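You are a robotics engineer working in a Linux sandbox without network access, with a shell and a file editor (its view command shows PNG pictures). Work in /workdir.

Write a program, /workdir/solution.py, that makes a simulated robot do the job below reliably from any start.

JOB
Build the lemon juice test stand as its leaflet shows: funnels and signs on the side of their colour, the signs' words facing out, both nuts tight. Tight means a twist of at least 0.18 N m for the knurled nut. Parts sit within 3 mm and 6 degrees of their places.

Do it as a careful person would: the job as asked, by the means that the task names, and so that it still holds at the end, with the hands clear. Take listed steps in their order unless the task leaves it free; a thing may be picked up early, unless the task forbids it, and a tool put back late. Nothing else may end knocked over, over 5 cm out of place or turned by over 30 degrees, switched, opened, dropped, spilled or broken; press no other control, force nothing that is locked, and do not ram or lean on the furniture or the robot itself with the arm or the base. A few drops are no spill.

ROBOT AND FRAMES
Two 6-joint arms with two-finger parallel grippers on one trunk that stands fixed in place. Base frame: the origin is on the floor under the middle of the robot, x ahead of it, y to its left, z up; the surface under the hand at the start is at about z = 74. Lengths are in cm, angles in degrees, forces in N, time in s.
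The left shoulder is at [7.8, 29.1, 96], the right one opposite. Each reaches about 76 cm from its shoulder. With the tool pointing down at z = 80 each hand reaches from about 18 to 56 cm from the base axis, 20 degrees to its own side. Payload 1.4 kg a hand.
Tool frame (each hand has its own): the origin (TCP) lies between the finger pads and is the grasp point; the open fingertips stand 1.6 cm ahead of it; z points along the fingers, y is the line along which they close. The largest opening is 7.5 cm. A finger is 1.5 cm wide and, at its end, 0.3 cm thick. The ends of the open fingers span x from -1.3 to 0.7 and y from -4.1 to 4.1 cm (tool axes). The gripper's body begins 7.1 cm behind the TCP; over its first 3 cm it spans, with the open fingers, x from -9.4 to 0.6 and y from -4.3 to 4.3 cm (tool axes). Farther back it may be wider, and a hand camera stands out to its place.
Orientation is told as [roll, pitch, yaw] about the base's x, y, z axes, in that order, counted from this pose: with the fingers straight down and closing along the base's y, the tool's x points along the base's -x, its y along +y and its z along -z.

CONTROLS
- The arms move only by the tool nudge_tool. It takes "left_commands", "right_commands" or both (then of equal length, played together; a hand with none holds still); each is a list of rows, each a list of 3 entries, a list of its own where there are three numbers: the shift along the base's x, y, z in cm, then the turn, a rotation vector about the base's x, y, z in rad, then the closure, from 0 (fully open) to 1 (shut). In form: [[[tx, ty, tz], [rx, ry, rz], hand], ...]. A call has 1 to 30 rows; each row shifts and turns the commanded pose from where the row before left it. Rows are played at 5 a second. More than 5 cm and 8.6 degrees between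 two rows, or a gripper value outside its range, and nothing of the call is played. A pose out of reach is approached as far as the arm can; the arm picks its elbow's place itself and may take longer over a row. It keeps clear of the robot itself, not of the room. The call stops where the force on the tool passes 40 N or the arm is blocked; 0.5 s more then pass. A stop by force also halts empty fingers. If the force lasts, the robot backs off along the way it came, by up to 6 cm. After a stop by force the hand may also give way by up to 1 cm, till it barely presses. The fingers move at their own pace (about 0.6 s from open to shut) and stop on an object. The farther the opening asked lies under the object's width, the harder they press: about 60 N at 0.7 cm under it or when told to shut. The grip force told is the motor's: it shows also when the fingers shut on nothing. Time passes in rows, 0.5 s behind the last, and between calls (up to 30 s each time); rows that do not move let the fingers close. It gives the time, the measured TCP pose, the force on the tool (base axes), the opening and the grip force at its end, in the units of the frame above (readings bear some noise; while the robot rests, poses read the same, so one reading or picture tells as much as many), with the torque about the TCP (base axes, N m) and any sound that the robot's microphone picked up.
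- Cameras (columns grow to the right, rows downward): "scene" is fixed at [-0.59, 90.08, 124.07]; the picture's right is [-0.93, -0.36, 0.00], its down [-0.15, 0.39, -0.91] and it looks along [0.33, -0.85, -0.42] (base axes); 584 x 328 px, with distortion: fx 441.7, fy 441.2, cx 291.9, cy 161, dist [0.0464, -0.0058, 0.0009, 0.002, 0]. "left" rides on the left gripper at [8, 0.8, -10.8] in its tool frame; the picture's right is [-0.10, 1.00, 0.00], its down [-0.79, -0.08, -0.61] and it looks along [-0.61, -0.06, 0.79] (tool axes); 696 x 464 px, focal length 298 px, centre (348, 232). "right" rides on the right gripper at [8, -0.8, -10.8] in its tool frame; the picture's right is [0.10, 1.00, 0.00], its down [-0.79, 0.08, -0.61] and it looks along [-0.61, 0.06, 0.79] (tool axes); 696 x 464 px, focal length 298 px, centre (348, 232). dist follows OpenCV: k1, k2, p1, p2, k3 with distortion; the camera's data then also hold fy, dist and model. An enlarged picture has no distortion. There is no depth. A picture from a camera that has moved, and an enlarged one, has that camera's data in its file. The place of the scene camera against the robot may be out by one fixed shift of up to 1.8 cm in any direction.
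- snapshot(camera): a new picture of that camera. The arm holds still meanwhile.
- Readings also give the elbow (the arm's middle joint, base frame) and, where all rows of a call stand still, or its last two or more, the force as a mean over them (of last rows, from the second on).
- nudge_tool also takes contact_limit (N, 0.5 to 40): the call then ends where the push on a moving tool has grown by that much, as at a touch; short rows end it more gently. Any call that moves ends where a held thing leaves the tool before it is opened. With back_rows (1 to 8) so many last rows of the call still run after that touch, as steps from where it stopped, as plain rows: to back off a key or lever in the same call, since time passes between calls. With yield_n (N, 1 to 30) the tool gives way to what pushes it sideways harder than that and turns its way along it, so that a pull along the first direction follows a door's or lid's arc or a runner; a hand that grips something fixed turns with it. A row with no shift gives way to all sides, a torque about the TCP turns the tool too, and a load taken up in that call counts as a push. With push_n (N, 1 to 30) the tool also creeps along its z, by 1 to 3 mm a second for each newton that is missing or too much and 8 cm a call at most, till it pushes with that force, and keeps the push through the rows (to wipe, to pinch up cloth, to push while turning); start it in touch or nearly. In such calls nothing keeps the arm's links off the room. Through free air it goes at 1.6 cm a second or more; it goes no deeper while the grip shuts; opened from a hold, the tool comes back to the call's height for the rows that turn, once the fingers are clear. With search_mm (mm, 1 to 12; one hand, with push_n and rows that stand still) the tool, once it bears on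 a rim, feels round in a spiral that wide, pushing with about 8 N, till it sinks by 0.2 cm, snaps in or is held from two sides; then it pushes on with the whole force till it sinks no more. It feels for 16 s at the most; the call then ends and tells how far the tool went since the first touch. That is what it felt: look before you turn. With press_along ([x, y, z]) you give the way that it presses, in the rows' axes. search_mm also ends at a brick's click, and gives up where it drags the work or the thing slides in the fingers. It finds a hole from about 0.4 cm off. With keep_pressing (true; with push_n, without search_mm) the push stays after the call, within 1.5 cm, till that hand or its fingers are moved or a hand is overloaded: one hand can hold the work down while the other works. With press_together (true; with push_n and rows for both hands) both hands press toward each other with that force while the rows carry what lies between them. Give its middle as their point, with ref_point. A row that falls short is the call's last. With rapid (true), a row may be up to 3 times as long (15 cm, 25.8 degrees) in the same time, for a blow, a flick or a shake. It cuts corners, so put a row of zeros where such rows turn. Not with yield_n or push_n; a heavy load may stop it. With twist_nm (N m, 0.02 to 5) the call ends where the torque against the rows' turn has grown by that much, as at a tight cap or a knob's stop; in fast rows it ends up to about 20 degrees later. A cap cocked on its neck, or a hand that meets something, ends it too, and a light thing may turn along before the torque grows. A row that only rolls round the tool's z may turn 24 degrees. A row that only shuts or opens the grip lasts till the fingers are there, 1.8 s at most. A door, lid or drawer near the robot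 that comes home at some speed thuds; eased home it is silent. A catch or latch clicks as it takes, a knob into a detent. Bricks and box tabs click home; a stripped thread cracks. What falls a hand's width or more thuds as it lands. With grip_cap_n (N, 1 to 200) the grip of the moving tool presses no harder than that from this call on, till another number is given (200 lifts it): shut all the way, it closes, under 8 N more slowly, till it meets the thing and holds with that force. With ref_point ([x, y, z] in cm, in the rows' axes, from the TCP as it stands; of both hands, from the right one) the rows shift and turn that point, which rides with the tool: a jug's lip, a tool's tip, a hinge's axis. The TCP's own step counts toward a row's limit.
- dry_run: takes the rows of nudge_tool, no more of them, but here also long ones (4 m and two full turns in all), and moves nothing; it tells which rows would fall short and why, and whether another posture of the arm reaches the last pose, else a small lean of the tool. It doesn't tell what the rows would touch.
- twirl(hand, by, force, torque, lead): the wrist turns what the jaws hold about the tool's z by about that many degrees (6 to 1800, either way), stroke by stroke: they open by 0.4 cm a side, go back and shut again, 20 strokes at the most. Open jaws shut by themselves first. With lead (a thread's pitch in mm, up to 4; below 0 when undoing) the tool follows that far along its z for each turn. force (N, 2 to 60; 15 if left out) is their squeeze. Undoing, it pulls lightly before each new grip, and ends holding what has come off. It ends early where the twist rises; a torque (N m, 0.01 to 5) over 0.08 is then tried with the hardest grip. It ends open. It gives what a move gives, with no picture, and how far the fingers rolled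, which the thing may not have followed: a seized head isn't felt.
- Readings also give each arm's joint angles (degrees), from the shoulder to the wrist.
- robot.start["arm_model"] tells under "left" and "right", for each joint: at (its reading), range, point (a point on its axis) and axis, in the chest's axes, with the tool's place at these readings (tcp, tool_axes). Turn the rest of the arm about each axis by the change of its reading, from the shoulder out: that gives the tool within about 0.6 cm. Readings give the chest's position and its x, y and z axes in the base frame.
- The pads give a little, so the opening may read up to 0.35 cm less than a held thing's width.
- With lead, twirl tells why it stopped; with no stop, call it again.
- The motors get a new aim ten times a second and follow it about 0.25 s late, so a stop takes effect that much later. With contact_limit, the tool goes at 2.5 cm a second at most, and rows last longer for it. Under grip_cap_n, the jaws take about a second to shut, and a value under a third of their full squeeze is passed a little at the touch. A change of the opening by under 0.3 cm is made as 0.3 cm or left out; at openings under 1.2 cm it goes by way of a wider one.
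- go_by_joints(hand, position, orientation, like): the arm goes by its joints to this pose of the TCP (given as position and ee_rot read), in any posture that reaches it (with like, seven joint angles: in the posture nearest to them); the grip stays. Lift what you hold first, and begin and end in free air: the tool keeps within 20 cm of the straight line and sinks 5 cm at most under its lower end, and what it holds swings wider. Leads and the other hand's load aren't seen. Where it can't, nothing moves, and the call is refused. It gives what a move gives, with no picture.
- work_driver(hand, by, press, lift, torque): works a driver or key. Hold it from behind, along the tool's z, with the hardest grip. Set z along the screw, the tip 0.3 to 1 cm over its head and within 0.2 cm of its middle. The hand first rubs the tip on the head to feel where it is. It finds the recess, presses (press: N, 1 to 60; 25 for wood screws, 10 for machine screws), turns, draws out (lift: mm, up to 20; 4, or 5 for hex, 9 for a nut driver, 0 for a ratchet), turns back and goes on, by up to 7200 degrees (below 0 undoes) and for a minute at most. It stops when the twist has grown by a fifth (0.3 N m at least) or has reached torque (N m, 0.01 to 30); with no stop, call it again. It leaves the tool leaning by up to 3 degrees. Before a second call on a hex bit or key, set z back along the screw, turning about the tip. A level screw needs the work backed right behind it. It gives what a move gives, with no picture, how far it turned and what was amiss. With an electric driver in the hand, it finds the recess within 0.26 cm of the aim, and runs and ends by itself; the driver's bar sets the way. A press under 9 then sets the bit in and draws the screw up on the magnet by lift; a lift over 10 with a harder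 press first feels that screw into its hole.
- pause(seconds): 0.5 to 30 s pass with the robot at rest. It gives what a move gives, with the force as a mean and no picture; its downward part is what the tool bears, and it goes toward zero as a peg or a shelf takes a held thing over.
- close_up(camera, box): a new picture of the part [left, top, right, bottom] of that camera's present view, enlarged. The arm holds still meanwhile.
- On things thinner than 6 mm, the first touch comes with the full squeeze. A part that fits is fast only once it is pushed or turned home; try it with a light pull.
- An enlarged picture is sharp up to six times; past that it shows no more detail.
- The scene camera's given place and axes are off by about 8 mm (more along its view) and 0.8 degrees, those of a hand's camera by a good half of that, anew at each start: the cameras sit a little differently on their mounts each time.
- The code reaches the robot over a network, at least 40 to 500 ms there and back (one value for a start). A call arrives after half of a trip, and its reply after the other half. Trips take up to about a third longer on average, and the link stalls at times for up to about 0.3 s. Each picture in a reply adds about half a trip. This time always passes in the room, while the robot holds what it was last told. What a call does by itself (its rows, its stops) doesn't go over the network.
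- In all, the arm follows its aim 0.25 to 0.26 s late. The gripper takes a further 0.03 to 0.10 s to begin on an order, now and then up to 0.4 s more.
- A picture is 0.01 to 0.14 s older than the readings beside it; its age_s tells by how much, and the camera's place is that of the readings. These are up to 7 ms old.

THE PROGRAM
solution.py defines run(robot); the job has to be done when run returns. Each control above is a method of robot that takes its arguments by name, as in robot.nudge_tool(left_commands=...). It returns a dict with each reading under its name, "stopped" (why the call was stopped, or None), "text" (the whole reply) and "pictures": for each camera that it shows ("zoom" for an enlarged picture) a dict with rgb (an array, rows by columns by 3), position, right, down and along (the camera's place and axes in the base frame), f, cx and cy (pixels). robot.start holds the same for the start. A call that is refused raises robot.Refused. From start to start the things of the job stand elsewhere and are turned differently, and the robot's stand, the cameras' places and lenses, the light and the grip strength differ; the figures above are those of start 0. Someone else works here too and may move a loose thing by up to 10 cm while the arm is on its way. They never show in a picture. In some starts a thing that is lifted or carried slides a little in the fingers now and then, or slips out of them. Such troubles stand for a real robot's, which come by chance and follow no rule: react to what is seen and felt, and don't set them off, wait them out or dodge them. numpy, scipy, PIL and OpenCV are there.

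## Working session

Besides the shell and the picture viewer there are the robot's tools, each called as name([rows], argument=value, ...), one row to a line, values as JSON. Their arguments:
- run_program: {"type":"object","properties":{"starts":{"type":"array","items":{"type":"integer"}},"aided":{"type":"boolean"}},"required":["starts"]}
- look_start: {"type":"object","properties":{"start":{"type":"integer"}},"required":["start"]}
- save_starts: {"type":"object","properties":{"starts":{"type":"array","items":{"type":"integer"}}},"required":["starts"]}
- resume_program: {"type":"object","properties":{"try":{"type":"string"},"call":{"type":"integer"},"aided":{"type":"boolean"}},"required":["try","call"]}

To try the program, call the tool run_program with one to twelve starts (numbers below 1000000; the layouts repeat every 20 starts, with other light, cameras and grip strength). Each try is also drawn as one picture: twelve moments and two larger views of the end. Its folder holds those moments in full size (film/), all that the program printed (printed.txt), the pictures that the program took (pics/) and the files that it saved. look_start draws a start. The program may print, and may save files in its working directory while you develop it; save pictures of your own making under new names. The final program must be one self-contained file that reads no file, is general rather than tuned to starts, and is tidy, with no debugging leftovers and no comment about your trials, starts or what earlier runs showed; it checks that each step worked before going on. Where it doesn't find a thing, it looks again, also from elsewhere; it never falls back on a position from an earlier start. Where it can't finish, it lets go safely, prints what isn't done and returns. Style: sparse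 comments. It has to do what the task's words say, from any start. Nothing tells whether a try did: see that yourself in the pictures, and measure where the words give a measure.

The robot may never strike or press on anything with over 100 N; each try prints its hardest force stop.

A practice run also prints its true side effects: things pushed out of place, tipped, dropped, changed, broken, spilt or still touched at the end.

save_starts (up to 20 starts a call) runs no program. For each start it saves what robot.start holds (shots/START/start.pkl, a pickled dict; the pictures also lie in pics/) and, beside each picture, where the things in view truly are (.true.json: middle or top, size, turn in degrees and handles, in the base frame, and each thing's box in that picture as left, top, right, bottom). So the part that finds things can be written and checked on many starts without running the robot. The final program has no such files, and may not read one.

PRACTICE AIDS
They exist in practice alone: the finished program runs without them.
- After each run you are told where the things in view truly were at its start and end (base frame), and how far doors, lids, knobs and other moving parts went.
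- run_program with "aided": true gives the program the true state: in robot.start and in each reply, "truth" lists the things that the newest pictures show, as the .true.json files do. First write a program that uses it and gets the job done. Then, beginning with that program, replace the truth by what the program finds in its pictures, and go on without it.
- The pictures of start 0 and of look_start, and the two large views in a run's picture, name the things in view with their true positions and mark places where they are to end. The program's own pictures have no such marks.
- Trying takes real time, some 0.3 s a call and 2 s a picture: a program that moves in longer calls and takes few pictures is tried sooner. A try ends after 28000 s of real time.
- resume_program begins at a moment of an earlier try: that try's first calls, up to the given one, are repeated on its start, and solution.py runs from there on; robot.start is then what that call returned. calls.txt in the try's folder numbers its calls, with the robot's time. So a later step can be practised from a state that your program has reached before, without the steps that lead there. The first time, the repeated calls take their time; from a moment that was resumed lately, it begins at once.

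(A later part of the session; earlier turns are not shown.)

```bash
cd /workdir && cat src/a_geom.py src/b_arm.py src/c_shapes.py
```

```text
"""Builds the lemon juice test stand with two soft arms and their hand cameras.

Lengths are in cm and angles in degrees; poses are 4x4 matrices in the base frame.
"""
import contextlib
import itertools

import cv2
import numpy as np
from scipy import ndimage
from scipy.linalg import eigh
from scipy.optimize import least_squares
from scipy.spatial import ConvexHull
from scipy.spatial.transform import Rotation

TABLE = 74.0
X, Y, Z = 0, 1, 2


class Trouble(Exception):
    """A step did not work out."""


class NoWay(Trouble):
    """A move can't be made; the arm has not stirred."""


class Dropped(Trouble):
    """The part has left the fingers."""


# ---------------------------------------------------------------- geometry

def turn(axis, angle):
    a = np.radians(np.asarray(angle, float))
    T = np.tile(np.eye(4), a.shape + (1, 1))
    i, j = (axis + 1) % 3, (axis + 2) % 3
    T[..., i, i] = T[..., j, j] = np.cos(a)
    T[..., j, i], T[..., i, j] = np.sin(a), -np.sin(a)
    return T


def shift(x=0.0, y=0.0, z=0.0):
    p = np.stack(np.broadcast_arrays(x, y, z), -1)
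    T = np.tile(np.eye(4), p.shape[:-1] + (1, 1))
    T[..., :3, 3] = p
    return T


def standing(x, y, z=TABLE, yaw=0.0):
    return shift(x, y, z) @ turn(Z, yaw)


def inv(T):
    return np.linalg.inv(T)


def apply(T, points):
    return np.asarray(points, float) @ np.swapaxes(T[..., :3, :3], -1, -2) + (
        T[:3, 3] if T.ndim == 2 else T[..., None, :3, 3])


def moved(T, step):
    """T shifted by step[:3] and turned about its own origin by step[3:], in base axes."""
    step = np.asarray(step, float)
    out = np.tile(T, step.shape[:-1] + (1, 1))
    out[..., :3, :3] = Rotation.from_rotvec(np.radians(step[..., 3:])).as_matrix() @ T[:3, :3]
    out[..., :3, 3] += step[..., :3]
    return out


def step_to(A, B):
    way = B[..., :3, 3] - A[..., :3, 3]
    spin = Rotation.from_matrix((B[..., :3, :3] @ np.swapaxes(A[..., :3, :3], -1, -2)).reshape(-1, 3, 3))
    return np.concatenate([way, np.degrees(spin.as_rotvec()).reshape(way.shape)], -1)


def norm(v):
    return np.linalg.norm(v, axis=-1)


def wrap(angle, period=360.0):
    return (angle + period / 2) % period - period / 2


def yaw_of(T):
    return np.degrees(np.arctan2(T[..., 1, 0], T[..., 0, 0]))


def lean_of(T):
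    return np.degrees(np.arccos(np.clip(T[..., 2, 2], -1, 1)))


def upright(T):
    return standing(*T[:3, 3], yaw_of(T))


def pointing(heading, tilt):
    """Tool pointing down, its tip swung forward by tilt along the heading."""
    return turn(Z, heading) @ turn(Y, 180 - np.asarray(tilt, float))


def ring(r, z, n=16, x=0.0, y=0.0):
    a = np.linspace(0, 2 * np.pi, n, endpoint=False)
    return np.stack([x + r * np.cos(a), y + r * np.sin(a), np.full(n, float(z))], 1)


class Solid:
    """A convex body, for hiding things from a camera and for keeping clear of."""

    def __init__(self, corners):
        self.corners = np.asarray(corners, float)
        hull = ConvexHull(self.corners)
        self.planes = np.unique(hull.equations.round(4), axis=0)
        self.middle = self.corners.mean(0)
        self.radius = norm(self.corners - self.middle).max()

    def distance(self, points):
        return (points @ self.planes[:, :3].T + self.planes[:, 3]).max(-1)

    def hides(self, eye, points, slack):
        at_eye = self.planes[:, :3] @ eye + self.planes[:, 3] - slack
        rate = (points - eye) @ self.planes[:, :3].T
        t = -at_eye / np.where(np.abs(rate) < 1e-9, 1e-9, rate)
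        enter = np.where(rate < 0, t, 0).max(-1)
        leave = np.where(rate >= 0, t, 1).min(-1)
        return enter < np.minimum(leave, 1)

    def skin(self, spacing):
        low, high = self.corners.min(0), self.corners.max(0)
        axes = [np.linspace(a, b, int((b - a) / spacing) + 2) for a, b in zip(low, high)]
        grid = np.stack(np.meshgrid(*axes), -1).reshape(-1, 3)
        d = self.distance(grid)
        return np.concatenate([grid[(d < 1e-3) & (d > -0.6 * spacing)], self.corners])


def block(xs, ys, zs):
    return Solid(list(itertools.product(xs, ys, zs)))


def drum(*profile):
    return Solid(np.concatenate([ring(r, z) for r, z in profile]))


# ---------------------------------------------------------------- the arms

JOINT_LOW = np.array([-140, -85, 5, -87, -87, -117.0])
JOINT_HIGH = np.array([140, 115, 172, 87, 87, 117.0])
UPPER_ARM, FOREARM, FOREARM_BEND = 26.4, np.hypot(6, 24.5), np.degrees(np.arctan2(6, 24.5))
# With the elbow straighter than this, the joints' friction reads as a large force.
STRETCHED = 33
WRIST_TO_TCP = shift(4.4, 0, 16.63)
FULL_OPENING = 7.5
FRICTION = np.array([0.65, 0.5, 1.06, 1.15, 1.25, 1.0])
SWING_PLAY, GEAR_GIVE = 0.18, 0.06
STIFFNESS = np.array([80, 80, 80, 10, 10, 10.0])
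PULSE_START, PULSE_SLOPE = 1.35, 1.8


def chain(side, q):
    """Frames of the elbow, the pitch joint, the wrist and the tool."""
    q = np.moveaxis(np.asarray(q, float), -1, 0)
    elbow = shift(6, 30 * side, 96) @ turn(Z, q[0]) @ shift(2) @ turn(Y, q[1]) @ shift(z=UPPER_ARM)
    pitch = elbow @ turn(Y, q[2]) @ shift(-6, 0, 24.5)
    wrist = pitch @ turn(Y, q[3]) @ shift(z=7.4) @ turn(X, q[4])
    return elbow, pitch, wrist, wrist @ turn(Z, q[5]) @ WRIST_TO_TCP


def forward(side, q):
    return chain(side, q)[-1]


def inverse(side, T):
    """Joint angles for a tool pose; NaN where it is out of reach."""
    w = (T @ inv(WRIST_TO_TCP))[..., :3, 3] - [6, 30 * side, 96]
    swing = np.degrees(np.arctan2(w[..., 1], w[..., 0]))
    M = turn(Z, -swing) @ T
    pitch = np.degrees(np.arctan2(M[..., 0, 2], M[..., 2, 2])) % 360
    lean = np.degrees(np.arcsin(np.clip(-M[..., 1, 2], -1, 1)))
    roll = yaw_of(turn(X, -lean) @ turn(Y, -pitch) @ M)
    x = np.hypot(w[..., 0], w[..., 1]) - 2 - 7.4 * np.sin(np.radians(pitch))
    z = w[..., 2] - 7.4 * np.cos(np.radians(pitch))
    c = (x * x + z * z - UPPER_ARM ** 2 - FOREARM ** 2) / (2 * UPPER_ARM * FOREARM)
    e = np.arccos(np.where(np.abs(c) <= 1, c, np.nan))
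    shoulder = np.degrees(np.arctan2(x, z) - np.arctan2(FOREARM * np.sin(e), UPPER_ARM + FOREARM * np.cos(e)))
    elbow = np.degrees(e) + FOREARM_BEND
    return np.stack([swing, shoulder, elbow, pitch - shoulder - elbow, lean, roll], -1)


def jacobian(side, q, point=np.eye(4)):
    return step_to(forward(side, q) @ point, forward(side, q + 0.01 * np.eye(6)) @ point).T / 0.01


def leeway(q):
    """Degrees left to the nearest joint limit, or to the stretched elbow."""
    room = np.minimum(q - JOINT_LOW, JOINT_HIGH - q).min(-1)
    return np.nan_to_num(np.minimum(room, (q[..., 2] - STRETCHED) / 2), nan=-99.0)


def loading(q):
    """Friction and sag of each joint as angles; both grow with the weight that it bears."""
    a = np.radians(np.cumsum(q[1:4]))
    wrist = (0.089 + 0.067 * np.cos(np.radians(q[4]))) * np.sin(a[2])
    elbow = wrist + 0.55 * np.sin(a[1] - 0.24)
    shoulder = elbow + 0.9 * np.sin(a[0])
    return FRICTION + [0, 1.25 * abs(shoulder), 0, 4 * abs(wrist), 0, 0], np.array([0, -0.35 * shoulder, -0.3 * elbow, 0, 0, 0])


def nominal_mount(side):
    """The hand camera's pose in its tool frame."""
    T = shift(8.0, 0.77 * side, -10.77)
    axes = [[-0.0972 * side, 0.9953, -0.001], [-0.7866, -0.077 * side, -0.6126], [-0.6098, -0.0596 * side, 0.7903]]
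    T[:3, :3] = Rotation.from_matrix(np.transpose(axes)).as_matrix()
    return T


def paces(count, ramp=5):
    """Steps, as shares of the top speed, that ease in and out."""
    k = np.arange(count) + 0.5
    return np.minimum(1, np.minimum(k, count - k) / ramp)


class Arm:
    """One arm: its readings, its calibration and moves that allow for the joints' friction."""

    def __init__(self, robot, name):
        self.robot, self.name = robot, name
        self.side = 1 if name == "left" else -1
        self.mount = nominal_mount(self.side)
        self.errors = np.zeros(15)
        self.gain, self.bias = np.ones(6), np.zeros(6)
        self.threshold = np.full((2, 6), PULSE_START)
        self.load = self.grasp = self.mate = None
        self.read(robot.start, None)
        self.opening = FULL_OPENING

    def pose_read(self):
        T = shift(*self.reading[0])
        T[:3, :3] = Rotation.from_euler("xyz", self.reading[1], degrees=True).as_matrix()
        return T @ turn(Y, 180)

    def read(self, reply, command):
        """Joint angles, sharpened by the finer reading of the tool's place and freed of the gears' play."""
        j, s = reply[self.name + "_joint angles"], -self.side
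        q = np.array([s * j[0], j[1], j[3], j[4], s * (j[5] - 90), s * j[6]])
        self.reading = reply[self.name + "_position"], reply[self.name + "_ee_rot"]
        weight = 1 / np.array([0.012] * 3 + [0.04] * 3)
        A = np.vstack([jacobian(self.side, q) * weight[:, None], np.eye(6) / 0.035])
        b = np.r_[step_to(forward(self.side, q), self.pose_read()) * weight, np.zeros(6)]
        q = q + np.linalg.lstsq(A, b, rcond=None)[0]
        self.command = q if command is None else command
        strain = self.command - q - loading(q)[1]
        self.q = q - np.r_[np.clip(2 * strain[0], -SWING_PLAY, SWING_PLAY), GEAR_GIVE * strain[1:]]
        self.width = reply[self.name + "_grip_width"]

    def tool_at(self, q, errors=None):
        """errors: six joint offsets, the shift of the arm's foot, six for the camera's mount."""
        errors = self.errors if errors is None else errors
        return shift(*errors[6:9]) @ forward(self.side, q + errors[:6])

    def camera_mount(self, errors=None):
        return moved(self.mount, (self.errors if errors is None else errors)[9:])

    def joints(self, T):
        return inverse(self.side, shift(*-self.errors[6:9]) @ T) - self.errors[:6]

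    @property
    def friction(self):
        return self.gain * loading(self.q)[0]

    @property
    def sag(self):
        return self.bias + loading(self.q)[1]

    @property
    def rest(self):
        """A command that strains nothing but keeps the swing joint's play taken up."""
        return self.q + self.sag + np.eye(6)[0] * np.copysign(0.65 * self.friction[0], self.command[0] - self.q[0])

    @property
    def tool(self):
        return self.tool_at(self.q)

    def rows(self, commands):
        commands = np.vstack([self.command, commands])
        commands[1:] = np.clip(commands[1:], JOINT_LOW, JOINT_HIGH)
        commands[1:, 2] = np.maximum(commands[1:, 2], FOREARM_BEND + 2)
        T = forward(self.side, commands)
        self.command = commands[-1]
        closure = float(np.clip(1 - self.opening / FULL_OPENING, 0, 1))
        return [[d[:3].tolist(), np.radians(d[3:]).tolist(), closure] for d in step_to(T[:-1], T[1:])]

    def send(self, commands, **options):
        return send({self: commands}, **options)

    def with_lead(self, path):
        """Commands that run ahead of each joint by as much as its friction holds it back."""
        commands, last, way = [], self.q.copy(), np.zeros(6)
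        lead = self.command - self.q
        way[0] = np.copysign(0.65, lead[0])
        for q in path:
            going = np.abs(q - last) > 0.12
            way = np.where(going, np.sign(q - last), way)
            last = np.where(going, q, last)
            friction, sag = loading(q)
            lead = lead + np.clip(self.bias + sag + way * self.gain * friction - lead, -1.6, 1.6)
            commands.append(q + lead)
        self.way = way
        return np.array(commands)

    def learn(self, travelled):
        clear = np.abs(travelled) > 0.6
        miss = np.clip(self.command - self.q - self.way * self.friction - self.sag, -0.4, 0.4) * clear
        self.bias[1:] = np.clip(self.bias + 0.15 * miss, -0.4, 0.4)[1:]
        self.gain = np.clip(self.gain + 0.15 * miss * self.way, 0.6, 1.5)

    def timed(self, corners, speed):
        """Rows along a joint path, easing in and out; speed is the top step in cm a row."""
        corners = np.vstack([self.q, corners])
        fine = np.concatenate([np.linspace(a, b, 6)[1:] for a, b in zip(corners[:-1], corners[1:])])
        fine = np.vstack([self.q, fine])
        T = forward(self.side, fine)
        d = step_to(T[:-1], T[1:])
        length = np.maximum.reduce([norm(d[:, :3]), 0.65 * norm(d[:, 3:]), 0.5 * np.abs(np.diff(fine, axis=0)).max(1)])
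        s = np.r_[0, np.cumsum(length + 1e-6)]
        calls = int(s[-1] / (25 * speed)) + 1
        count = next(n for n in range(4, 31) if paces(n).sum() * speed * calls >= s[-1])
        t = np.cumsum(np.tile(paces(count), calls))
        t *= s[-1] / t[-1]
        return np.stack([np.interp(t, s, fine[:, j]) for j in range(6)], 1)

    def follow(self, corners, speed=3.2, free=True, **options):
        start = self.q
        for _ in range(2):
            path = self.timed(corners, speed)
            before = path[max(0, len(path) - 5)] if len(path) > 5 else self.q.copy()
            reply = self.send(self.with_lead(path), **options)
            # Taking up the joints' friction at the start can pass for a blocked arm.
            if "blocked" not in (reply["stopped"] or "") or np.abs(self.q - start).max() > 3:
                break
        if free and not reply["stopped"]:
            self.learn(path[-1] - before)
        return reply

    def straight(self, A, B):
        d = step_to(A, B)
        n = int(max(norm(d[:3]), 0.3 * norm(d[3:])) / 1.0) + 1
        return self.joints(moved(A, np.linspace(0, 1, n + 1)[1:, None] * d))

    def line(self, T, speed=1.2, **options):
        path = self.straight(self.tool, T)
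        if not np.isfinite(path).all():
            raise NoWay("a pose is out of reach")
        return self.follow(path, speed, **options)

    def pulse(self, step):
        """Jerks each joint of the wrist just hard enough to slip by its small step."""
        way, before = np.sign(step), self.q.copy()
        rest = np.where(way, self.rest + step / 2, self.command)
        which = (way > 0).astype(int), np.arange(6)
        self.send([rest, rest + way * self.threshold[which] * self.friction + PULSE_SLOPE * step, rest])
        made = way * (self.q - before)
        short = np.clip(PULSE_SLOPE * (np.abs(step) - made), -0.5, 0.5) + 0.1 * (made < 0.02)
        self.threshold[which] = np.clip(self.threshold[which] + 0.45 * short * np.abs(way), 0.6, 2.4)

    def steps_to(self, goal, point, tolerance, radius):
        """Steps of the shoulder and the wrist that bring a point riding with the tool to the goal."""
        weight = 1 / np.array([tolerance, tolerance, 0.01, 2.0, 2.0, min(3.0, np.degrees(tolerance / radius))])
        J = jacobian(self.side, self.q, point) * weight[:, None]
        miss = step_to(self.tool @ point, goal) * weight
        options = []
        for wrist in itertools.product((0, 1), repeat=3):
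            A = J * (0, 1, 0, *wrist)
            step = np.linalg.solve(A.T @ A + 0.01 * np.eye(6), A.T @ miss)
            options.append((norm(miss - A @ step) ** 2 + 1.0 * sum(wrist), step))
        return min(options, key=lambda option: option[0])[1]

    def trim(self, goal, point, tolerance=0.035, tries=7, radius=3.0):
        """Sets the wrist so that the shoulder alone would bring the point to the goal."""
        self.relax()
        self.threshold += 0.2 * (PULSE_START - self.threshold)
        for _ in range(tries):
            step = self.steps_to(goal, point, tolerance, radius) * [0, 0, 0, 1, 1, 1]
            if not step.any():
                break
            self.pulse(np.clip(step, -0.9, 0.9))
        say('     trim', _, step_to(self.tool @ point, goal)) #dev

    def sink(self, depth, point):
        """Lowers by the shoulder alone; with the other joints at rest, friction can't bend the path."""
        angle = -depth / jacobian(self.side, self.q, point)[2, 1]
        lead = self.q[1] + self.sag[1] + np.sign(angle) * self.friction[1]
        commands = np.tile(self.command, (5, 1))
        commands[:, 1] = lead + angle * np.linspace(0, 1, 5)
        return self.send(commands)

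    def bracing(self, force, point, q=None):
        """How far the joints must be commanded past their place for a point of the tool to exert a force."""
        J = jacobian(self.side, self.q if q is None else q, point)
        return np.degrees(np.degrees(J[:3]).T @ force / 100 / STIFFNESS)

    def wiggle(self, force, point, rows=8, strength=1.3):
        """Presses down while the wrist shakes off its friction."""
        push = self.bracing(np.array([0, 0, -force]), point)
        push[1:3] += np.sign(push[1:3]) * self.friction[1:3]
        k = np.arange(rows)[:, None]
        shake = np.hstack([np.zeros((rows, 3)), np.cos(k * np.pi / 2 + np.array([0, 1, 0.5]) * np.pi / 2)])
        fade = np.minimum(1, (rows - 1 - k) / 2)
        return self.send(self.rest + push * np.minimum(1, (k + 1) / 3) + strength * fade * shake * self.friction)

    def relax(self):
        return self.send([self.rest])

    def reset(self):
        """Commands the pose that the tool has, after the robot has changed the command by itself."""
        place, turned_to = self.reading
        command = inverse(self.side, self.pose_read())
        try:
            self.read(self.robot.go_by_joints(hand=self.name, position=place, orientation=turned_to), command)
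        except self.robot.Refused:
            self.command = command

    def grip(self, opening, force=None):
        self.opening = opening
        return self.send([self.command], **({} if force is None else {"grip_cap_n": force}))


def send(commands, **options):
    """Plays joint commands on one arm or both; a stop leaves each arm commanded where it stands."""
    arms, count = list(commands), max(len(c) for c in commands.values())
    paths = np.array([np.vstack([arm.command, c, np.tile(c[-1], (count - len(c), 1))]) for arm, c in commands.items()])
    tools = forward(1, paths)
    steps = step_to(tools[:, :-1], tools[:, 1:])
    pieces = np.maximum(norm(steps[..., :3]) / 4.7, norm(steps[..., 3:]) / 8.2).max(0).astype(int) + 1
    paths = np.concatenate([np.linspace(paths[:, i], paths[:, i + 1], n + 1, axis=1)[:, 1:] for i, n in enumerate(pieces)], 1)
    for start in range(0, paths.shape[1], 30):
        rows = {arm.name + "_commands": arm.rows(path[start:start + 30]) for arm, path in zip(arms, paths)}
        reply = arms[0].robot.nudge_tool(**rows, **options)
        for arm in (arms[0], arms[0].mate):
            arm.read(reply, None if reply["stopped"] else arm.command)
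        short = "out of reach" in reply["text"]
        if short or reply["stopped"]:
            say('   RESET', [t for t in reply['text'].split('\n') if 'out of reach' in t]) #dev
            for arm in (arms[0], arms[0].mate) if reply["stopped"] else arms:
                arm.reset()
        for arm in (arms[0], arms[0].mate):
            if arm.load and ("left the tool" in (reply["stopped"] or "") or arm.width < 0.3 * arm.grasp.width):
                raise Dropped(f"the {arm.load[0].name} has slipped out")
        if short or reply["stopped"]:
            break
    return reply

# ---------------------------------------------------------------- shapes of the parts and of the hand

def edge(a, b, n, inset=0.1):
    """Edge samples: rows of a point and the direction of the edge there."""
    a, b = np.array(a, float), np.array(b, float)
    inset = min(inset, 0.5 / norm(b - a))
    points = a + np.linspace(inset, 1 - inset, n)[:, None] * (b - a)
    return np.hstack([points, np.tile((b - a) / norm(b - a), (n, 1))])


def frame(hx, hy, z, counts, x=0.0, y=0.0):
    c = [(x - hx, y - hy, z), (x + hx, y - hy, z), (x + hx, y + hy, z), (x - hx, y + hy, z)]
    return np.vstack([edge(c[i], c[(i + 1) % 4], counts[i % 2]) for i in range(4)])


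def uprights(hx, hy, z0, z1, n, x=0.0, y=0.0):
    return np.vstack([edge((x + i * hx, y + j * hy, z0), (x + i * hx, y + j * hy, z1), n)
                      for i in (-1, 1) for j in (-1, 1)])


def circle(r, z, n, x=0.0, y=0.0):
    return np.hstack([ring(r, z, n, x, y), ring(1, 0, n)[:, [1, 0, 2]] * [-1, 1, 0]])


def creases(corners, spacing):
    """Edge samples of a convex body, each followed by the normals of the two faces that meet there."""
    hull, found = ConvexHull(corners), []
    for i, k in np.ndindex(hull.neighbors.shape):
        normals = hull.equations[[i, hull.neighbors[i, k]], :3]
        if i < hull.neighbors[i, k] and normals[0] @ normals[1] < 0.999:
            a, b = corners[np.delete(hull.simplices[i], k)]
            found += [np.r_[row, normals.ravel()] for row in edge(a, b, int(norm(b - a) / spacing))]
    return np.array(found)


def grid(xs, ys, zs):
    return np.array(list(itertools.product(xs, ys, zs)), float)


class Shape:
    """A part with its origin in the middle of its foot; it looks the same after a turn by period (0: any turn).

    spots show its colour. Flanks (round walls, as r0, z0, r1, z1) and creases count only where they bound its outline."""

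    def __init__(self, solids, edges, spots, flanks=(), period=0, creases=np.zeros((0, 12))):
        self.solids, self.edges, self.spots = solids, np.vstack([np.zeros((0, 6)), *edges]), spots
        self.flanks, self.period, self.creases = flanks, period, creases
        corners = np.vstack([s.corners for s in solids])
        self.height, self.radius = corners[:, 2].max(), norm(corners[:, :2]).max()
        self.skin = np.vstack([s.skin(1.3) for s in solids])

    def outline(self, eye):
        facing = np.einsum("nij,nj->ni", self.creases[:, 6:].reshape(-1, 2, 3), eye - self.creases[:, :3])
        found = [self.edges, self.creases[facing.prod(1) < 0, :6]]
        for r0, z0, r1, z1 in self.flanks:
            c = (r0 + (r1 - r0) / (z1 - z0) * (eye[2] - z0)) / max(norm(eye[:2]), 1e-6)
            if abs(c) < 0.95:
                for a in np.arctan2(eye[1], eye[0]) + np.arccos(c) * np.array([1, -1]):
                    u = np.array([np.cos(a), np.sin(a)])
                    found.append(edge([*r0 * u, z0], [*r1 * u, z1], int(2.5 * np.hypot(z1 - z0, r1 - r0)) + 1))
        return np.vstack(found)


SLAB_TOP, SLOT_X, SLOT_Y, SOCKET_X, RING_X, ROW_Y = 2.2, 10.8, -4.2, 12.5, 5.2, 1.0
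POST_WOOD, POST_TOP, BRIDGE_TOP, FUNNEL_TOP, NUT_TOP = 11.8, 14.0, 1.2, 5.4, 1.6
CONE_RIB = [(2.4, 0), (2.4, 0.9), (2.4, 1.85), (2.32, 2.43), (2.14, 3.04), (1.86, 3.65), (1.48, 4.25), (0.98, 4.86), (0.36, 5.32)]


def on_leaflet(y, up):
    return 0.5 * up, y, 0.4 + 0.866 * up


def make_shapes():
    both = (-1, 1)
    slab = Shape(
        [block((-14.8, 14.8), (-6, 6), (0, SLAB_TOP))],
        [frame(14.8, 6, SLAB_TOP, (36, 14))]
        + [frame(2.86, 0.26, SLAB_TOP, (9, 1), s * SLOT_X, SLOT_Y) for s in both]
        + [frame(0.945, 0.945, SLAB_TOP, (4, 4), s * SOCKET_X, ROW_Y) for s in both]
        + [circle(r, SLAB_TOP, 28, s * RING_X, ROW_Y) for s in both for r in (2.675, 2.13)],
        grid((-13.8, -9.5, -1.5, 1.5, 9.5, 13.8), (-5.3, -2, 4.8), [SLAB_TOP]), period=360)
    bridge = Shape(
        [block((-14.2, 14.2), (-2.8, 2.8), (0, BRIDGE_TOP))],
        [frame(14.19, 2.79, z, (40, 12)) for z in (0, BRIDGE_TOP)]
        + [circle(r, BRIDGE_TOP, n, s * x, 0) for s in both for r, x, n in ((1.89, RING_X, 32), (0.355, SOCKET_X, 12))],
        grid((-13.5, -11, -8.5, -2, 0, 2, 8.5, 11, 13.5), (-2.1, 0, 2.1), [BRIDGE_TOP]), period=180)
    plate = np.vstack([grid((-2.8, 2.8), (-0.2, 0.2), (0.12, 4.6)), grid((-2.68, 2.68), (-0.08, 0.08), [0])])
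    sign = Shape(
        [Solid(plate)], [], np.vstack([grid((-2.4, -1.2, 0, 1.2, 2.4), [0], (1.5, 4.3)), grid((-2.5, 2.5), [0], (2.4, 3.4))]),
        period=360, creases=creases(plate, 0.19))
    post = Shape(
        [block((-0.9, 0.9), (-0.9, 0.9), (0, POST_WOOD)), drum((0.3, POST_WOOD), (0.3, 13.85), (0.2, POST_TOP))],
        [uprights(0.895, 0.895, 0.1, POST_WOOD, 16), frame(0.895, 0.895, POST_WOOD, (4, 4)), frame(0.9, 0.9, 0.1, (5, 5)),
         circle(0.2, POST_TOP + 0.02, 8)],
        grid([0], [0], np.linspace(3.5, 11, 10)), [(0.293, POST_WOOD, 0.293, 13.85)], 90)
    glass = Shape(
        [drum((1.87, 0), (2.2, 7.6))],
        [circle(2.2, 7.6, 40), circle(1.95, 7.6, 30), circle(1.87, 0, 36)]
        + [circle(1.87 + 0.043 * z, z, 12) for z in (1.6, 2.64, 3.68, 4.72)],
        np.vstack([ring(1.2, z, 5) for z in (1.2, 3, 5, 6.8)]), [(1.87, 0, 2.2, 7.6)])
    nut = Shape(
        [drum((0.8, 0), (1.22, 0.3), (1.22, NUT_TOP))],
        [circle(1.21, NUT_TOP, 36), circle(0.341, NUT_TOP, 20), circle(1.22, 0.3, 36)],
        np.vstack([ring(0.8, NUT_TOP, 8), ring(0.6, 0.5, 4)]), [(1.26, 0.3, 1.26, NUT_TOP)])
    funnel = Shape(
        [drum((1.83, 0), (1.83, 2.34)), drum((1.83, 2.34), (4.25, 4.19), (4.25, FUNNEL_TOP)),
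         block((-0.7, 0.7), (-6.1, -4.1), (4.34, 5.33))],
        [circle(4.25, FUNNEL_TOP, 56), circle(3.935, FUNNEL_TOP, 40), circle(4.25, 4.19, 40), circle(1.83, 0, 32),
         frame(0.697, 0.95, 5.33, (4, 6), 0, -5.15), frame(0.697, 0.95, 4.34, (4, 6), 0, -5.15),
         uprights(0.697, 0, 4.34, 5.33, 2, 0, -6.1)],
        ring(3.4, 5.0, 14), [(1.83, 0, 1.83, 2.34), (1.83, 2.34, 4.25, 4.19)], 360)
    sieve = Shape(
        [drum((3.4, 0), (3.8, 1)), drum((4.3, 1.0), (4.3, 1.3)), block((-0.66, 0.66), (-0.66, 0.66), (1, 3.0))],
        [circle(4.3, 1.3, 56), circle(3.54, 1.3, 40), circle(4.3, 1.0, 30), frame(0.503, 0.503, 3.2, (4, 4)),
         frame(0.664, 0.664, 3.0, (3, 3)), uprights(0.664, 0.664, 1.3, 3.0, 6)],
        np.vstack([ring(3.9, 1.3, 12), ring(1.8, 0.5, 6)]), period=90)
    ribs = np.stack([ring(r, z, 12) for r, z in CONE_RIB], 1)
    socket = Shape([block((-2, 2), (-2, 2), (0, 1))], [frame(0.69, 0.69, 0, (8, 8))], None)
    cone = Shape(
        [Solid(np.vstack([*ribs, ring(2.4, 0, 24)]))],
        [circle(2.395, 0, 72)] + [edge(a, b, 2 if a[2] < 3 else 1, 0.25) for rib in ribs for a, b in zip(rib, rib[1:])],
        np.vstack([ring(1.6, 1, 6), ring(1.3, 3, 6), ring(0.3, 4.6, 2)]), period=90)
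    rack = Shape(
        [block((-8.5, 8.5), (-5, 5), (0, 2.4))], [frame(8.5, 5, 2.4, (20, 12)), frame(8.5, 5, 0, (20, 12))],
        grid([0], [0], [2.4]), period=360)
    board = [on_leaflet(y, up) for y, up in ((-21, 0), (21, 0), (21, 29.7), (-21, 29.7))]
    leaflet = Shape(
        [Solid(board + [(x, y, 0) for x in (0, 17) for y in (-21, 21)])],
        [edge(board[i - 1], board[i], 30, 0.03) for i in range(4)], None, period=360)
    return dict(leaflet=leaflet, slab=slab, bridge=bridge, sign=sign, post=post, glass=glass, nut=nut,
                funnel=funnel, sieve=sieve, cone=cone, socket=socket, rack=rack)


def joined(*placed):
    """One shape out of several, given as (kind, offset)."""
    solids = [Solid(s.corners + offset) for kind, offset in placed for s in SHAPES[kind].solids]
    edges = [SHAPES[kind].edges + np.pad(offset, (0, 3)) for kind, offset in placed]
    folds = np.vstack([SHAPES[kind].creases + np.pad(offset, (0, 9)) for kind, offset in placed])
    return Shape(solids, edges, None, period=360, creases=folds)


SHAPES = make_shapes()
SHAPES["frame"] = joined(("slab", np.zeros(3)), *(("post", np.array([s * SOCKET_X, ROW_Y, SLAB_TOP - 1.6])) for s in (-1, 1)))


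def finger_back(z):
    return -0.67 - 0.95 * (1.6 - z)


def finger_thickness(z):
    return np.interp(z, (-7.1, -6, -1, 1.6), (2.4, 2.2, 0.6, 0.25))


def finger_solid(z0, z1, s):
    return Solid([(x, s * y, z) for z in (z0, z1) for x in (finger_back(z), 0.6) for y in (0, finger_thickness(z))])


FINGERS = {s: [finger_solid(1.6, -1, s), finger_solid(-1, -7.1, s)] for s in (-1, 1)}
PALM = block((-9.4, 0.8), (-5.5, 5.5), (-13, -7))
WRIST = block((-8.4, -0.4), (-4, 4), (-24, -13))
CAMERA = Solid(np.vstack([grid((7, 10.2), (-2.4, 2.4), (-13.2, -10)), grid([0], (-1.6, 1.6), (-16.5, -14.3))]))


def hand_solids(T, opening):
    return [(PALM, T), (WRIST, T)] + [(f, T @ shift(y=s * opening / 2)) for s in (-1, 1) for f in FINGERS[s]]


def finger_edges(opening):
    """The outline of both fingertips as the hand's own camera sees it."""
    found = []
    for s in (-1, 1):
        y = s * (opening / 2 + 0.12)
        found += [edge((finger_back(1.6), y, 1.6), (finger_back(-2), y, -2), 14),
                  edge((finger_back(1.6), y, 1.6), (0.6, y, 1.6), 6, 0.2),
                  edge((0.6, y, 1.6), (0.6, y + s * 0.25, 1.6), 4, 0.35),
                  edge((0.6, y + s * 0.25, 1.6), (0.6, y + s * 0.6, -1), 12)]
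    return np.vstack(found)


def hand_balls(side, opening):
    """Balls (x, y, z, radius, 1 for the fingers' ends) that fill the hand and its camera."""
    balls = []
    for z in (1.5, 0.7, -0.2, -1.2, -2.4, -3.8, -5.3):
        half = finger_thickness(z) / 2
        for x in np.linspace(0.6 - half, finger_back(z) + half, 2 if z > 1 else 3 if z > -2 else 4):
            balls += [(x, s * (opening / 2 + half), z, half, z > -2) for s in (-1, 1)]
    balls += [(x, y, z, 1.6, 0) for x in (-7.8, -5.5, -3.2, -0.9) for y in (-4.2, -1.4, 1.4, 4.2) for z in (-8.7, -11.2)]
    balls += [(-4.4, 0, z, 4, 0) for z in (-13.5, -17)]
    balls += [(8.6, 0.8 * side, -11.6, 1.8, 0)] + [(8.6 - d, 0.8 * side, -11.6 - 0.45 * d, 0.9, 0) for d in (2, 4, 6, 8)]
    return np.array(balls)


class Part:
    def __init__(self, kind, pose, colour=None):
        self.kind, self.pose, self.colour = kind, pose, colour or kind
        self.shape = SHAPES[kind]
        self.name = f"{colour} {kind}" if colour else kind
        self.done = self.keyed = False
        self.setbacks = []

    def solids(self, pose=None):
        return [(s, self.pose if pose is None else pose) for s in self.shape.solids]
```

```bash
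cd /workdir && cat src/d_vision.py src/e_room.py src/f_calib.py
```

```text
# ---------------------------------------------------------------- fitting shapes to pictures

def sample(image, uv):
    uv = np.asarray(uv, np.float32)
    flat = uv.reshape(-1, 2)
    padded = np.resize(flat, (-(-len(flat) // 1000), 1000, 2))
    out = cv2.remap(image, padded, None, cv2.INTER_LINEAR, borderMode=cv2.BORDER_REPLICATE)
    return out.reshape((-1,) + image.shape[2:])[:len(flat)].reshape(uv.shape[:-1] + image.shape[2:])


class Eye:
    """A hand's camera at some pose."""
    f, centre, size = 298.0, np.array([347.5, 231.5]), np.array([696, 464])

    def __init__(self, pose):
        self.set_pose(pose)

    def set_pose(self, pose):
        self.pose, self.inverse, self.eye = pose, inv(pose), pose[:3, 3]

    def project(self, points):
        p = apply(self.inverse, points)
        return p[..., :2] / np.maximum(p[..., 2:], 0.5) * self.f + self.centre

    def inside(self, uv, border=3):
        return ((uv > border) & (uv < self.size - 1 - border)).all(-1)

    def sees(self, points, solids, slack=-0.15):
        seen = np.ones(len(points), bool)
        for solid, T in solids:
            back = inv(T)
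            seen &= ~solid.hides(apply(back, self.eye), apply(back, points), -slack)
        return seen

    def scale(self, point):
        return self.f / norm(point - self.eye)


class View(Eye):
    """A picture of a hand's camera, with the place it was taken from."""

    def __init__(self, picture, arm, hands):
        super().__init__(arm.tool @ arm.camera_mount())
        self.rgb, self.size = picture["rgb"], np.array(picture["rgb"].shape[1::-1])
        self.f, self.centre = picture["f"], np.array([picture["cx"], picture["cy"]]) - 0.5
        self.arm, self.posture, self.hands = arm, arm.q, hands

    def smooth(self):
        return cv2.GaussianBlur(self.rgb.astype(np.float32), (0, 0), 0.7)


class Fit:
    """Finds the pose at which a shape's edges lie on the edges in some views.

    The pose may depart from the guess by spread @ z, with z of unit variance.
    """

    def __init__(self, shape, guess, spread, views, others=(), search=True):
        self.shape, self.guess, self.views = shape, guess, views
        self.spread = np.diag(spread) if np.ndim(spread) == 1 else spread
        self.blockers = [list(others) + v.hands for v in views]
        self.images = [v.smooth() for v in views]
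        starts = [(np.zeros(6), 2)] + [(z, 0) for z in (self.search() if search else [])]
        self.worth, self.match, self.weakest, self.z, self.count, self.doubt = max(
            (self.refine(*start) for start in starts), key=lambda fit: fit[0] - 0.003 * fit[3] @ fit[3])
        self.pose = self.pose_at(self.z)
        self.good = self.weakest > 0.33 and self.count > 15

    def pose_at(self, z):
        return moved(self.guess, z @ self.spread.T)

    def samples(self, T):
        """For each view, the visible edge samples in the shape's frame."""
        found = []
        for view, blockers in zip(self.views, self.blockers):
            eye = apply(inv(T), view.eye)
            E = self.shape.outline(eye)
            for solid in self.shape.solids:
                E = E[~solid.hides(eye, E[:, :3], -0.04)]
            P = apply(T, E[:, :3])
            found.append(E[view.inside(view.project(P), 5) & view.sees(P, blockers, -0.1)])
        return found

    @staticmethod
    def across(view, T, E):
        u = view.project(apply(T, E[:, :3]))
        t = view.project(apply(T, E[:, :3] + 0.01 * E[:, 3:])) - u
        t /= norm(t)[..., None] + 1e-12
        return u, t[..., ::-1] * [1, -1]

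    def search(self):
        rng = np.random.default_rng(0)
        sets = [(v, E[::len(E) // 70 + 1]) for v, E in zip(self.views, self.samples(self.guess)) if len(E) > 8]
        if not sets:
            return []
        maps = [self.edge_maps(v) for v, _ in sets]
        zs = np.vstack([np.zeros(6), rng.normal(size=(2500, 6)) * 1.15])
        for blur, keep in ((2.6, 40), (1.6, 12), (0.9, 1)):
            poses, score = self.pose_at(zs), 0
            for (view, E), (zoom, layers) in zip(sets, maps):
                u, n = self.across(view, poses, E)
                layer = np.round(np.arctan2(n[..., 1], n[..., 0]) * 8 / np.pi).astype(int) % 8
                soft = cv2.GaussianBlur(cv2.dilate(layers, np.ones((3, 3)), iterations=int(blur)), (0, 0), blur)
                pixel = np.clip(np.round((u + 0.5) * zoom - 0.5), 0, np.array(soft.shape[1::-1]) - 1).astype(int)
                score = score + soft[pixel[..., 1], pixel[..., 0], layer].sum(1)
            score = score / sum(len(E) for _, E in sets) - 0.003 * (zs ** 2).sum(1)
            best = zs[np.argsort(-score)[:keep]]
            jitter = min(0.4, 0.09 * blur / np.abs(self.spread[:3]).max())
            zs = np.vstack([best, best[rng.integers(keep, size=1200)] + rng.normal(size=(1200, 6)) * jitter])
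        return best

    def edge_maps(self, view):
        zoom = min(1.0, 10 / view.scale(self.guess[:3, 3]))
        image = cv2.resize(view.smooth(), None, fx=zoom, fy=zoom, interpolation=cv2.INTER_AREA)
        gy, gx = np.gradient(np.log(image + 15), axis=(0, 1))
        xx, xy, yy = (gx * gx).sum(-1), (gx * gy).sum(-1), (gy * gy).sum(-1)
        strength, way = np.sqrt(xx + yy), np.arctan2(2 * xy, xx - yy)
        facing = np.maximum(np.cos(way[..., None] - np.arange(8, dtype=np.float32) * np.float32(np.pi / 4)), 0)
        return zoom, (strength ** 2 / (strength ** 2 + 0.06 ** 2))[..., None] * facing

    def nearest_edges(self, image, u, n, reach):
        s = np.arange(-reach - 1, reach + 1.01, 0.5)
        along = n[:, ::-1] * [1, -1]
        line = sum(sample(image, (u + k * along)[:, None] + s[:, None] * n[:, None]) for k in (-2, -0.7, 0.7, 2)) / 4
        step = norm(line[:, 2:] - line[:, :-2])
        contrast = step / (norm(line[:, 1:-1]) + 25)
        s, rows = s[1:-1], np.arange(len(u))
        peak = (step[:, 1:-1] >= step[:, :-2]) & (step[:, 1:-1] >= step[:, 2:])
        worth = np.sqrt(contrast[:, 1:-1]) * np.exp(-(s[1:-1] / reach) ** 2) * peak
        i = worth.argmax(1) + 1
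        a, b, c = step[rows, i - 1], step[rows, i], step[rows, i + 1]
        offset = s[i] + 0.25 * np.clip((a - c) / np.minimum(a - 2 * b + c, -1e-6), -1, 1)
        strength = contrast[rows, i] * (worth.max(1) > 0)
        return offset, strength ** 2 / (strength ** 2 + 0.02 ** 2)

    @staticmethod
    def doubled(E, u, n, scale):
        """Which samples lie, in the picture, on another edge of the shape."""
        apart = u[:, None] - u
        close = (np.abs((apart * n[:, None]).sum(-1)) < 1.5) & (norm(apart) < 0.45 * scale) & (np.abs(n @ n.T) > 0.95)
        return (close & (norm(E[:, None, :3] - E[:, :3]) > 1)).any(1)

    def refine(self, z, skip):
        """From a start near the answer: the fit's worth, the share of edges that match in all and in the weakest way, z,
        the number of samples, and the pose's doubt."""
        for width in (0.3, 0.22, 0.15, 0.1, 0.07, 0.07)[skip:]:
            poses = self.pose_at(z + np.vstack([np.zeros(6), 1e-3 * np.eye(6)]))
            rows, seen = [], []
            for view, image, E in zip(self.views, self.images, self.samples(poses[0])):
                if len(E):
                    u, n = self.across(view, poses, E)
                    scale = view.scale(poses[0, :3, 3])
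                    reach = max(width * scale, 1.5 + 8 * width)
                    offset, weight = self.nearest_edges(image, u[0], n[0], reach)
                    slope = ((u[1:] - u[0]) * n[0]).sum(-1).T / 1e-3
                    noise = np.hypot(0.5, 0.015 * scale)
                    rows.append(np.column_stack([slope / noise, offset / noise, weight, np.full(len(E), reach / noise / 4)]))
                    seen.append((E, u[0], n[0], scale))
            if not rows:
                return 0.0, 0.0, 0.0, z, 0, np.full(6, np.inf)
            rows = np.vstack(rows)
            A, b, weight, soft = rows[:, :6], rows[:, 6], rows[:, 7], rows[:, 8]
            dz = np.zeros(6)
            for _ in range(5):
                w = 0.3 * weight / (1 + ((b - A @ dz) / soft) ** 2)
                H = A.T @ (A * w[:, None]) + np.eye(6)
                dz = np.linalg.solve(H, A.T @ (w * b) - z)
            z = z + dz
        hits = weight * np.exp(-0.5 * ((b - A @ dz) / 1.5) ** 2)
        weakest = eigh(A.T @ (A * hits[:, None]) + 10 * np.eye(6), A.T @ A + 10 * np.eye(6))[0][0]
        worth = (hits * (1 - 0.6 * np.concatenate([self.doubled(*edges) for edges in seen]))).mean() + 0.5 * weakest
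        return worth, hits.mean(), weakest, z, len(rows), np.sqrt(np.diag(self.spread @ np.linalg.inv(H) @ self.spread.T))


def spread_in(frame_pose, pose, sigmas):
    """A spread given along the axes of, and about the origin of, another frame."""
    R, arm = frame_pose[:3, :3], pose[:3, 3] - frame_pose[:3, 3]
    L = np.zeros((6, 6))
    L[:3, :3], L[3:, 3:] = R, R
    L[:3, 3:] = np.radians(np.cross(R.T, arm).T)
    return L * sigmas


# ---------------------------------------------------------------- keeping clear of things

BODY = [(block((-30, 16.6), (-42, 42), (60, 88)), np.eye(4)), (drum((4, 60), (4, 140)), np.eye(4))]
BODY += [(drum((6.5, 60), (6.5, 100)), shift(6, y)) for y in (-30, 30)]
LINK_SIZES = [5.5, 4.2, 4.0, 4.0, 4.0, 4.2, 4.5]
TIP_ALLOWANCE = 0.8
TRAVEL_GAP = 2.5


class Room:
    """What is known to stand where, and ways for an arm through it."""

    def __init__(self, robot):
        self.robot = robot
        self.arms = left, right = [Arm(robot, "left"), Arm(robot, "right")]
        left.mate, right.mate = right, left
        self.parts = []
        self.fixtures = [(block((18, 100), (-70, 70), (60, 89)), np.eye(4))]

    def holder(self, part):
        return next((arm for arm in self.arms if arm.load and arm.load[0] is part), None)

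    def solids(self, without=()):
        return [s for p in self.parts if p not in without and not self.holder(p) for s in p.solids()]

    @staticmethod
    def balls(arm, q, opening, load=None):
        elbow, pitch, wrist, tool = (shift(*arm.errors[6:9]) @ T for T in chain(arm.side, q + arm.errors[:6]))
        hand = hand_balls(arm.side, opening)
        centres = [elbow[:, None, :3, 3], apply(pitch, grid([0], [0], (0, -7, -14, -21))), wrist[:, None, :3, 3],
                   apply(elbow, [[0, 0, -8]]), apply(tool, hand[:, :3])]
        radii = [LINK_SIZES, hand[:, 3] - TIP_ALLOWANCE * hand[:, 4]]
        if load:
            part, held = load
            centres.append(apply(tool @ held, part.shape.skin))
            radii.append(np.zeros(len(part.shape.skin)))
        return np.concatenate(centres, 1), np.concatenate(radii)

    def clearance(self, arm, q, opening, load=None, without=(), partner=False):
        """For each posture the least gap to anything, counted up to 4 cm."""
        centres, radii = self.balls(arm, np.atleast_2d(q), opening, load)
        gap = np.minimum(centres[..., 2] - TABLE - radii, 4)
        radii = np.broadcast_to(radii, gap.shape)
        for solid, T in self.solids(without) + self.fixtures + BODY:
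            near = norm(centres - apply(T, solid.middle)) < solid.radius + radii + 4
            if near.any():
                gap[near] = np.minimum(gap[near], solid.distance(apply(inv(T), centres[near])) - radii[near])
        gap = gap.min(1)
        if partner:
            mate = arm.mate
            there, sizes = self.balls(mate, mate.q[None], mate.opening, mate.load)
            mine, theirs = (np.r_[:len(LINK_SIZES), len(LINK_SIZES):n:3] for n in (centres.shape[1], len(sizes)))
            apart = norm(centres[:, mine, None] - there[0, theirs]) - radii[:, mine, None] - sizes[theirs]
            gap = np.minimum(gap, apart.min((1, 2)) - 2)
        return gap

    def lifted(self, arm, q, height):
        """The posture about so much higher, drawn back as far as reach demands."""
        T = arm.tool_at(q)
        back = np.radians(q[0])
        ways = arm.joints(shift(*-np.outer([np.cos(back), np.sin(back)], np.arange(0, 20, 2)), height) @ T)
        good = leeway(ways) > 1
        return ways[good.argmax()] if good.any() else None

    def route(self, arm, goal):
        def gaps(q):
            return self.clearance(arm, q, arm.opening, arm.load, partner=True)

        def detours():
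            heights = (3, 6, 10, 15, 21)
            ups = [[[]] + [[q] for q in (self.lifted(arm, end, h) for h in heights) if q is not None]
                   for end in (arm.q, goal)]
            plain = [(a, b) for a in ups[0] for b in ups[1]]
            yield sorted((a + b for a, b in plain), key=length)
            rng = np.random.default_rng(1)
            places = shift(*rng.uniform([24, -10, 94], [46, 42, 112], (400, 3)).T * [[1], [arm.side], [1]])
            vias = arm.joints(places @ pointing(rng.uniform(-60, 60, 400), rng.uniform(0, 45, 400)))
            vias = vias[leeway(vias) > 2]
            vias = vias[gaps(vias) > TRAVEL_GAP]
            picks = [plain[i] for i in rng.integers(len(plain), size=len(vias))]
            yield sorted((a + [via] + b for via, (a, b) in zip(vias, picks)), key=length)

        def length(vias):
            return np.abs(np.diff([arm.q, *vias, goal], axis=0)).max(1).sum()

        ends = gaps(np.array([arm.q, goal]))
        for group in detours():
            for vias in group:
                corners = np.array([arm.q, *vias, goal])
                q = np.vstack([np.linspace(a, b, int(np.abs(b - a).max() / 2) + 2) for a, b in zip(corners, corners[1:])])
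                s = np.r_[0, np.cumsum(norm(np.diff(arm.tool_at(q)[:, :3, 3], axis=0)))]
                need = np.minimum(np.minimum(ends[0] + 0.2 * s, ends[1] + 0.2 * (s[-1] - s)), TRAVEL_GAP) - 0.3
                if (gaps(q[::4]) > need[::4]).all() and (gaps(q) > need).all():
                    return corners[1:]
        raise NoWay("no free way for the arm")

    def travel(self, arm, goal):
        if not np.isfinite(goal).all():
            raise NoWay("a pose is out of reach")
        if np.abs(goal - arm.q).max() > 0.5:
            reply = arm.follow(self.route(arm, goal), 2.4 if arm.load else 3.0)
            if reply["stopped"] or np.abs(goal - arm.q).max() > 5:
                raise Trouble(reply["stopped"] or "the arm did not get there")

    def park(self, arm):
        goal = arm.joints(shift(27, 37 * arm.side, 105) @ pointing(0, 5))
        if np.abs(goal - arm.q).max() > 4:
            self.travel(arm, goal)

    def look(self, arm, points=None):
        """A picture; with points, an enlarged one of the region they span."""
        hands = [s for a in self.arms for s in hand_solids(a.tool, a.width)]
        box = None
        if points is not None:
            seen = apply(inv(arm.tool @ arm.camera_mount()), points)
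            uv = seen[:, :2] / np.maximum(seen[:, 2:], 1) * 298 + [348, 232]
            half = np.clip((np.ptp(uv, axis=0) / [1.5, 1]).max() / 2 + 12, 42, 232) * np.array([1.5, 1])
            middle = np.clip((uv.min(0) + uv.max(0)) / 2, half, [696, 464] - half)
            if half[1] < 200:
                box = [int(round(v)) for v in (*(middle - half), *(middle + half))]
        if box is None:
            return View(self.robot.snapshot(camera=arm.name)["pictures"][arm.name], arm, hands)
        return View(self.robot.close_up(camera=arm.name, box=box)["pictures"]["zoom"], arm, hands)

    def viewpoints(self, arm, point, distances, count=1500, tilts=(-8, 48), partner=False):
        """Free postures whose camera has the point in the clear upper part of its picture."""
        rng = np.random.default_rng(0)
        bearing = np.degrees(np.arctan2(point[1] - 30 * arm.side, point[0] - 6))
        R = pointing(bearing + rng.uniform(-65, 65, count), rng.uniform(*tilts, count))
        R = R @ turn(X, rng.uniform(-15, 15, count))
        ray = turn(Y, rng.uniform(-14, 14, count)) @ turn(X, rng.uniform(17, 25, count))
        seen = (R @ arm.camera_mount() @ ray @ shift(z=rng.uniform(*distances, count)))[:, :3, 3]
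        q = arm.joints(shift(*(point - seen).T) @ R)
        q = q[(leeway(q) > 3) & (np.abs(q[:, 0]) < 85) & (q[:, 1] > -40)]
        return q[self.clearance(arm, q, arm.opening, arm.load, partner=partner) > TRAVEL_GAP] if len(q) else q


# ---------------------------------------------------------------- calibration on the slab

ERROR_SIZES = np.array([2.0] * 6 + [0.7] * 3 + [0.4] * 3 + [0.5] * 3)


def from_above(view, image, z, xs, ys):
    """The image as it lies on the level z, rows along x, and where that is in plain view."""
    points = np.stack(np.broadcast_arrays(xs[:, None], ys[None, :], z), -1)
    uv = view.project(points)
    return sample(image, uv), view.inside(uv) & (apply(view.inverse, points)[..., 2] > 5)


def chroma(rgb):
    log = np.log(rgb.astype(np.float32) + 8)
    return np.stack([log[..., 0] - log[..., 1], log[..., 2] - log[..., 1], log[..., 1]], -1)


def slab_in(view):
    """The slab as one view shows it, found by its red and its blue ring."""
    cell = 0.3
    xs, ys = np.arange(22, 85, cell), np.arange(-35, 40, cell)
    tint, seen = from_above(view, chroma(view.smooth()), TABLE + SLAB_TOP, xs, ys)
    r = cell * np.hypot(*np.mgrid[-14:15, -14:15])
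    band, around = np.abs(r - 2.4) < 0.4, (r < 1.4) | ((r > 3.3) & (r < 4))
    kernel = (band / band.sum() - around / around.sum()).astype(np.float32)
    peaks = []
    for strength in (tint[..., 0], tint[..., 1] - tint[..., 0]):
        score = cv2.filter2D(strength, -1, kernel) * ndimage.binary_erosion(seen, iterations=8)
        i, j = np.nonzero((score == ndimage.maximum_filter(score, 13)) & (score > 0.08))
        peaks.append([(score[a, b], np.array([xs[a], ys[b]])) for a, b in zip(i, j)])
    pairs = [(min(s, t), red, blue) for (s, red), (t, blue) in itertools.product(*peaks)
             if abs(norm(red - blue) - 2 * RING_X) < 1.6]
    for _, red, blue in sorted(pairs, key=lambda pair: -pair[0])[:3]:
        yaw = np.degrees(np.arctan2(*(red - blue)[::-1]))
        guess = standing(*(red + blue) / 2, TABLE, yaw) @ shift(y=-ROW_Y)
        sight = guess[:3, 3] - view.eye
        spread = np.diag([0.25, 0.25, 0.25, 2.5, 2.5, 1.5])
        spread[:3, 2] = sight * 0.05
        fit = Fit(SHAPES["slab"], guess, spread, [view])
        if fit.match > 0.55 and fit.count > 170:
            return fit
    return None


def fingers_in(views):
    """The tool's pose in its camera, from the fingertips in the mean of several pictures."""
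    first = views[0]
    arm = first.arm
    picture = dict(rgb=np.mean([v.rgb for v in views], 0), f=first.f, cx=first.centre[0] + 0.5, cy=first.centre[1] + 0.5)
    view = View(picture, arm, [])
    view.set_pose(arm.mount)
    shape = Shape([PALM], [finger_edges(FULL_OPENING)], None)
    fit = Fit(shape, np.eye(4), spread_in(arm.mount, np.eye(4), ERROR_SIZES[9:]), [view])
    return inv(arm.mount) @ fit.pose if fit.match > 0.5 else None


def calibrate(arms, sightings, fingers):
    """Sets the arms' errors so that all sightings agree on one level slab, and returns its pose."""
    def slab_by(view, seen, errors):
        return view.arm.tool_at(view.posture, errors) @ view.arm.camera_mount(errors) @ seen

    def residuals(x):
        errors = dict(zip(arms, x[3:].reshape(2, 15)))
        slab = standing(x[0], x[1], TABLE, x[2])
        found = np.array([slab_by(view, seen, errors[view.arm]) for view, seen in sightings])
        out = [(step_to(slab, found) / [0.08, 0.08, 0.08, 0.3, 0.3, 0.15]).ravel()]
        for arm in arms:
            out.append(errors[arm] / ERROR_SIZES)
            if fingers.get(arm) is not None:
                tips = shift(z=1.0)
                out.append(step_to(tips, arm.camera_mount(errors[arm]) @ fingers[arm] @ tips) / [0.03, 0.03, 0.03, 1, 1.5, 0.3])
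        return np.concatenate(out)

    first = slab_by(*sightings[0], sightings[0][0].arm.errors)
    x = np.r_[first[:2, 3], yaw_of(first), arms[0].errors, arms[1].errors]
    x = least_squares(residuals, least_squares(residuals, x).x, loss="soft_l1", f_scale=2).x
    for arm, errors in zip(arms, x[3:].reshape(2, 15)):
        arm.errors = errors
    return standing(x[0], x[1], TABLE, x[2])


def telling_postures(room, arm, slab, count):
    """Views of the slab that tell most about the arm's errors, in a short order."""
    q = room.viewpoints(arm, apply(slab, [0, 0, SLAB_TOP]), (30, 56), 6000)
    q = q[(np.abs(q[:, 0]) < 65) & (q[:, 1] > -15)]
    cameras = arm.tool_at(q) @ arm.camera_mount()
    ends = apply(inv(cameras) @ slab, grid((-14.8, 14.8), (-6, 6), [SLAB_TOP]))
    uv = ends[..., :2] / ends[..., 2:]
    good = (np.abs(uv) < [1.05, 0.7]).all((1, 2)) & (uv[..., 1].max(1) < -0.05) & (uv[..., 1].min(1) > -0.68)
    good &= cameras[:, 2, 3] - TABLE > 0.5 * norm(cameras[:, :3, 3] - slab[:3, 3])
    q, seen = q[good], inv(cameras[good]) @ slab
    if not len(q):
        return []
    slopes = [step_to(slab, arm.tool_at(q, e) @ arm.camera_mount(e) @ seen) for e in arm.errors + np.diag(ERROR_SIZES) / 10]
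    J = np.stack(slopes, -1) * 10 / np.array([0.08, 0.08, 0.08, 0.3, 0.3, 0.15])[:, None]
    gains, known, chosen = np.swapaxes(J, 1, 2) @ J, np.eye(15), []
    for _ in range(count):
        best = np.linalg.slogdet(known + gains)[1].argmax()
        known = known + gains[best]
        gains[np.abs(q - q[best]).max(1) < 12] = 0
        chosen.append(q[best])
    return sorted(chosen, key=lambda posture: posture[5])
```

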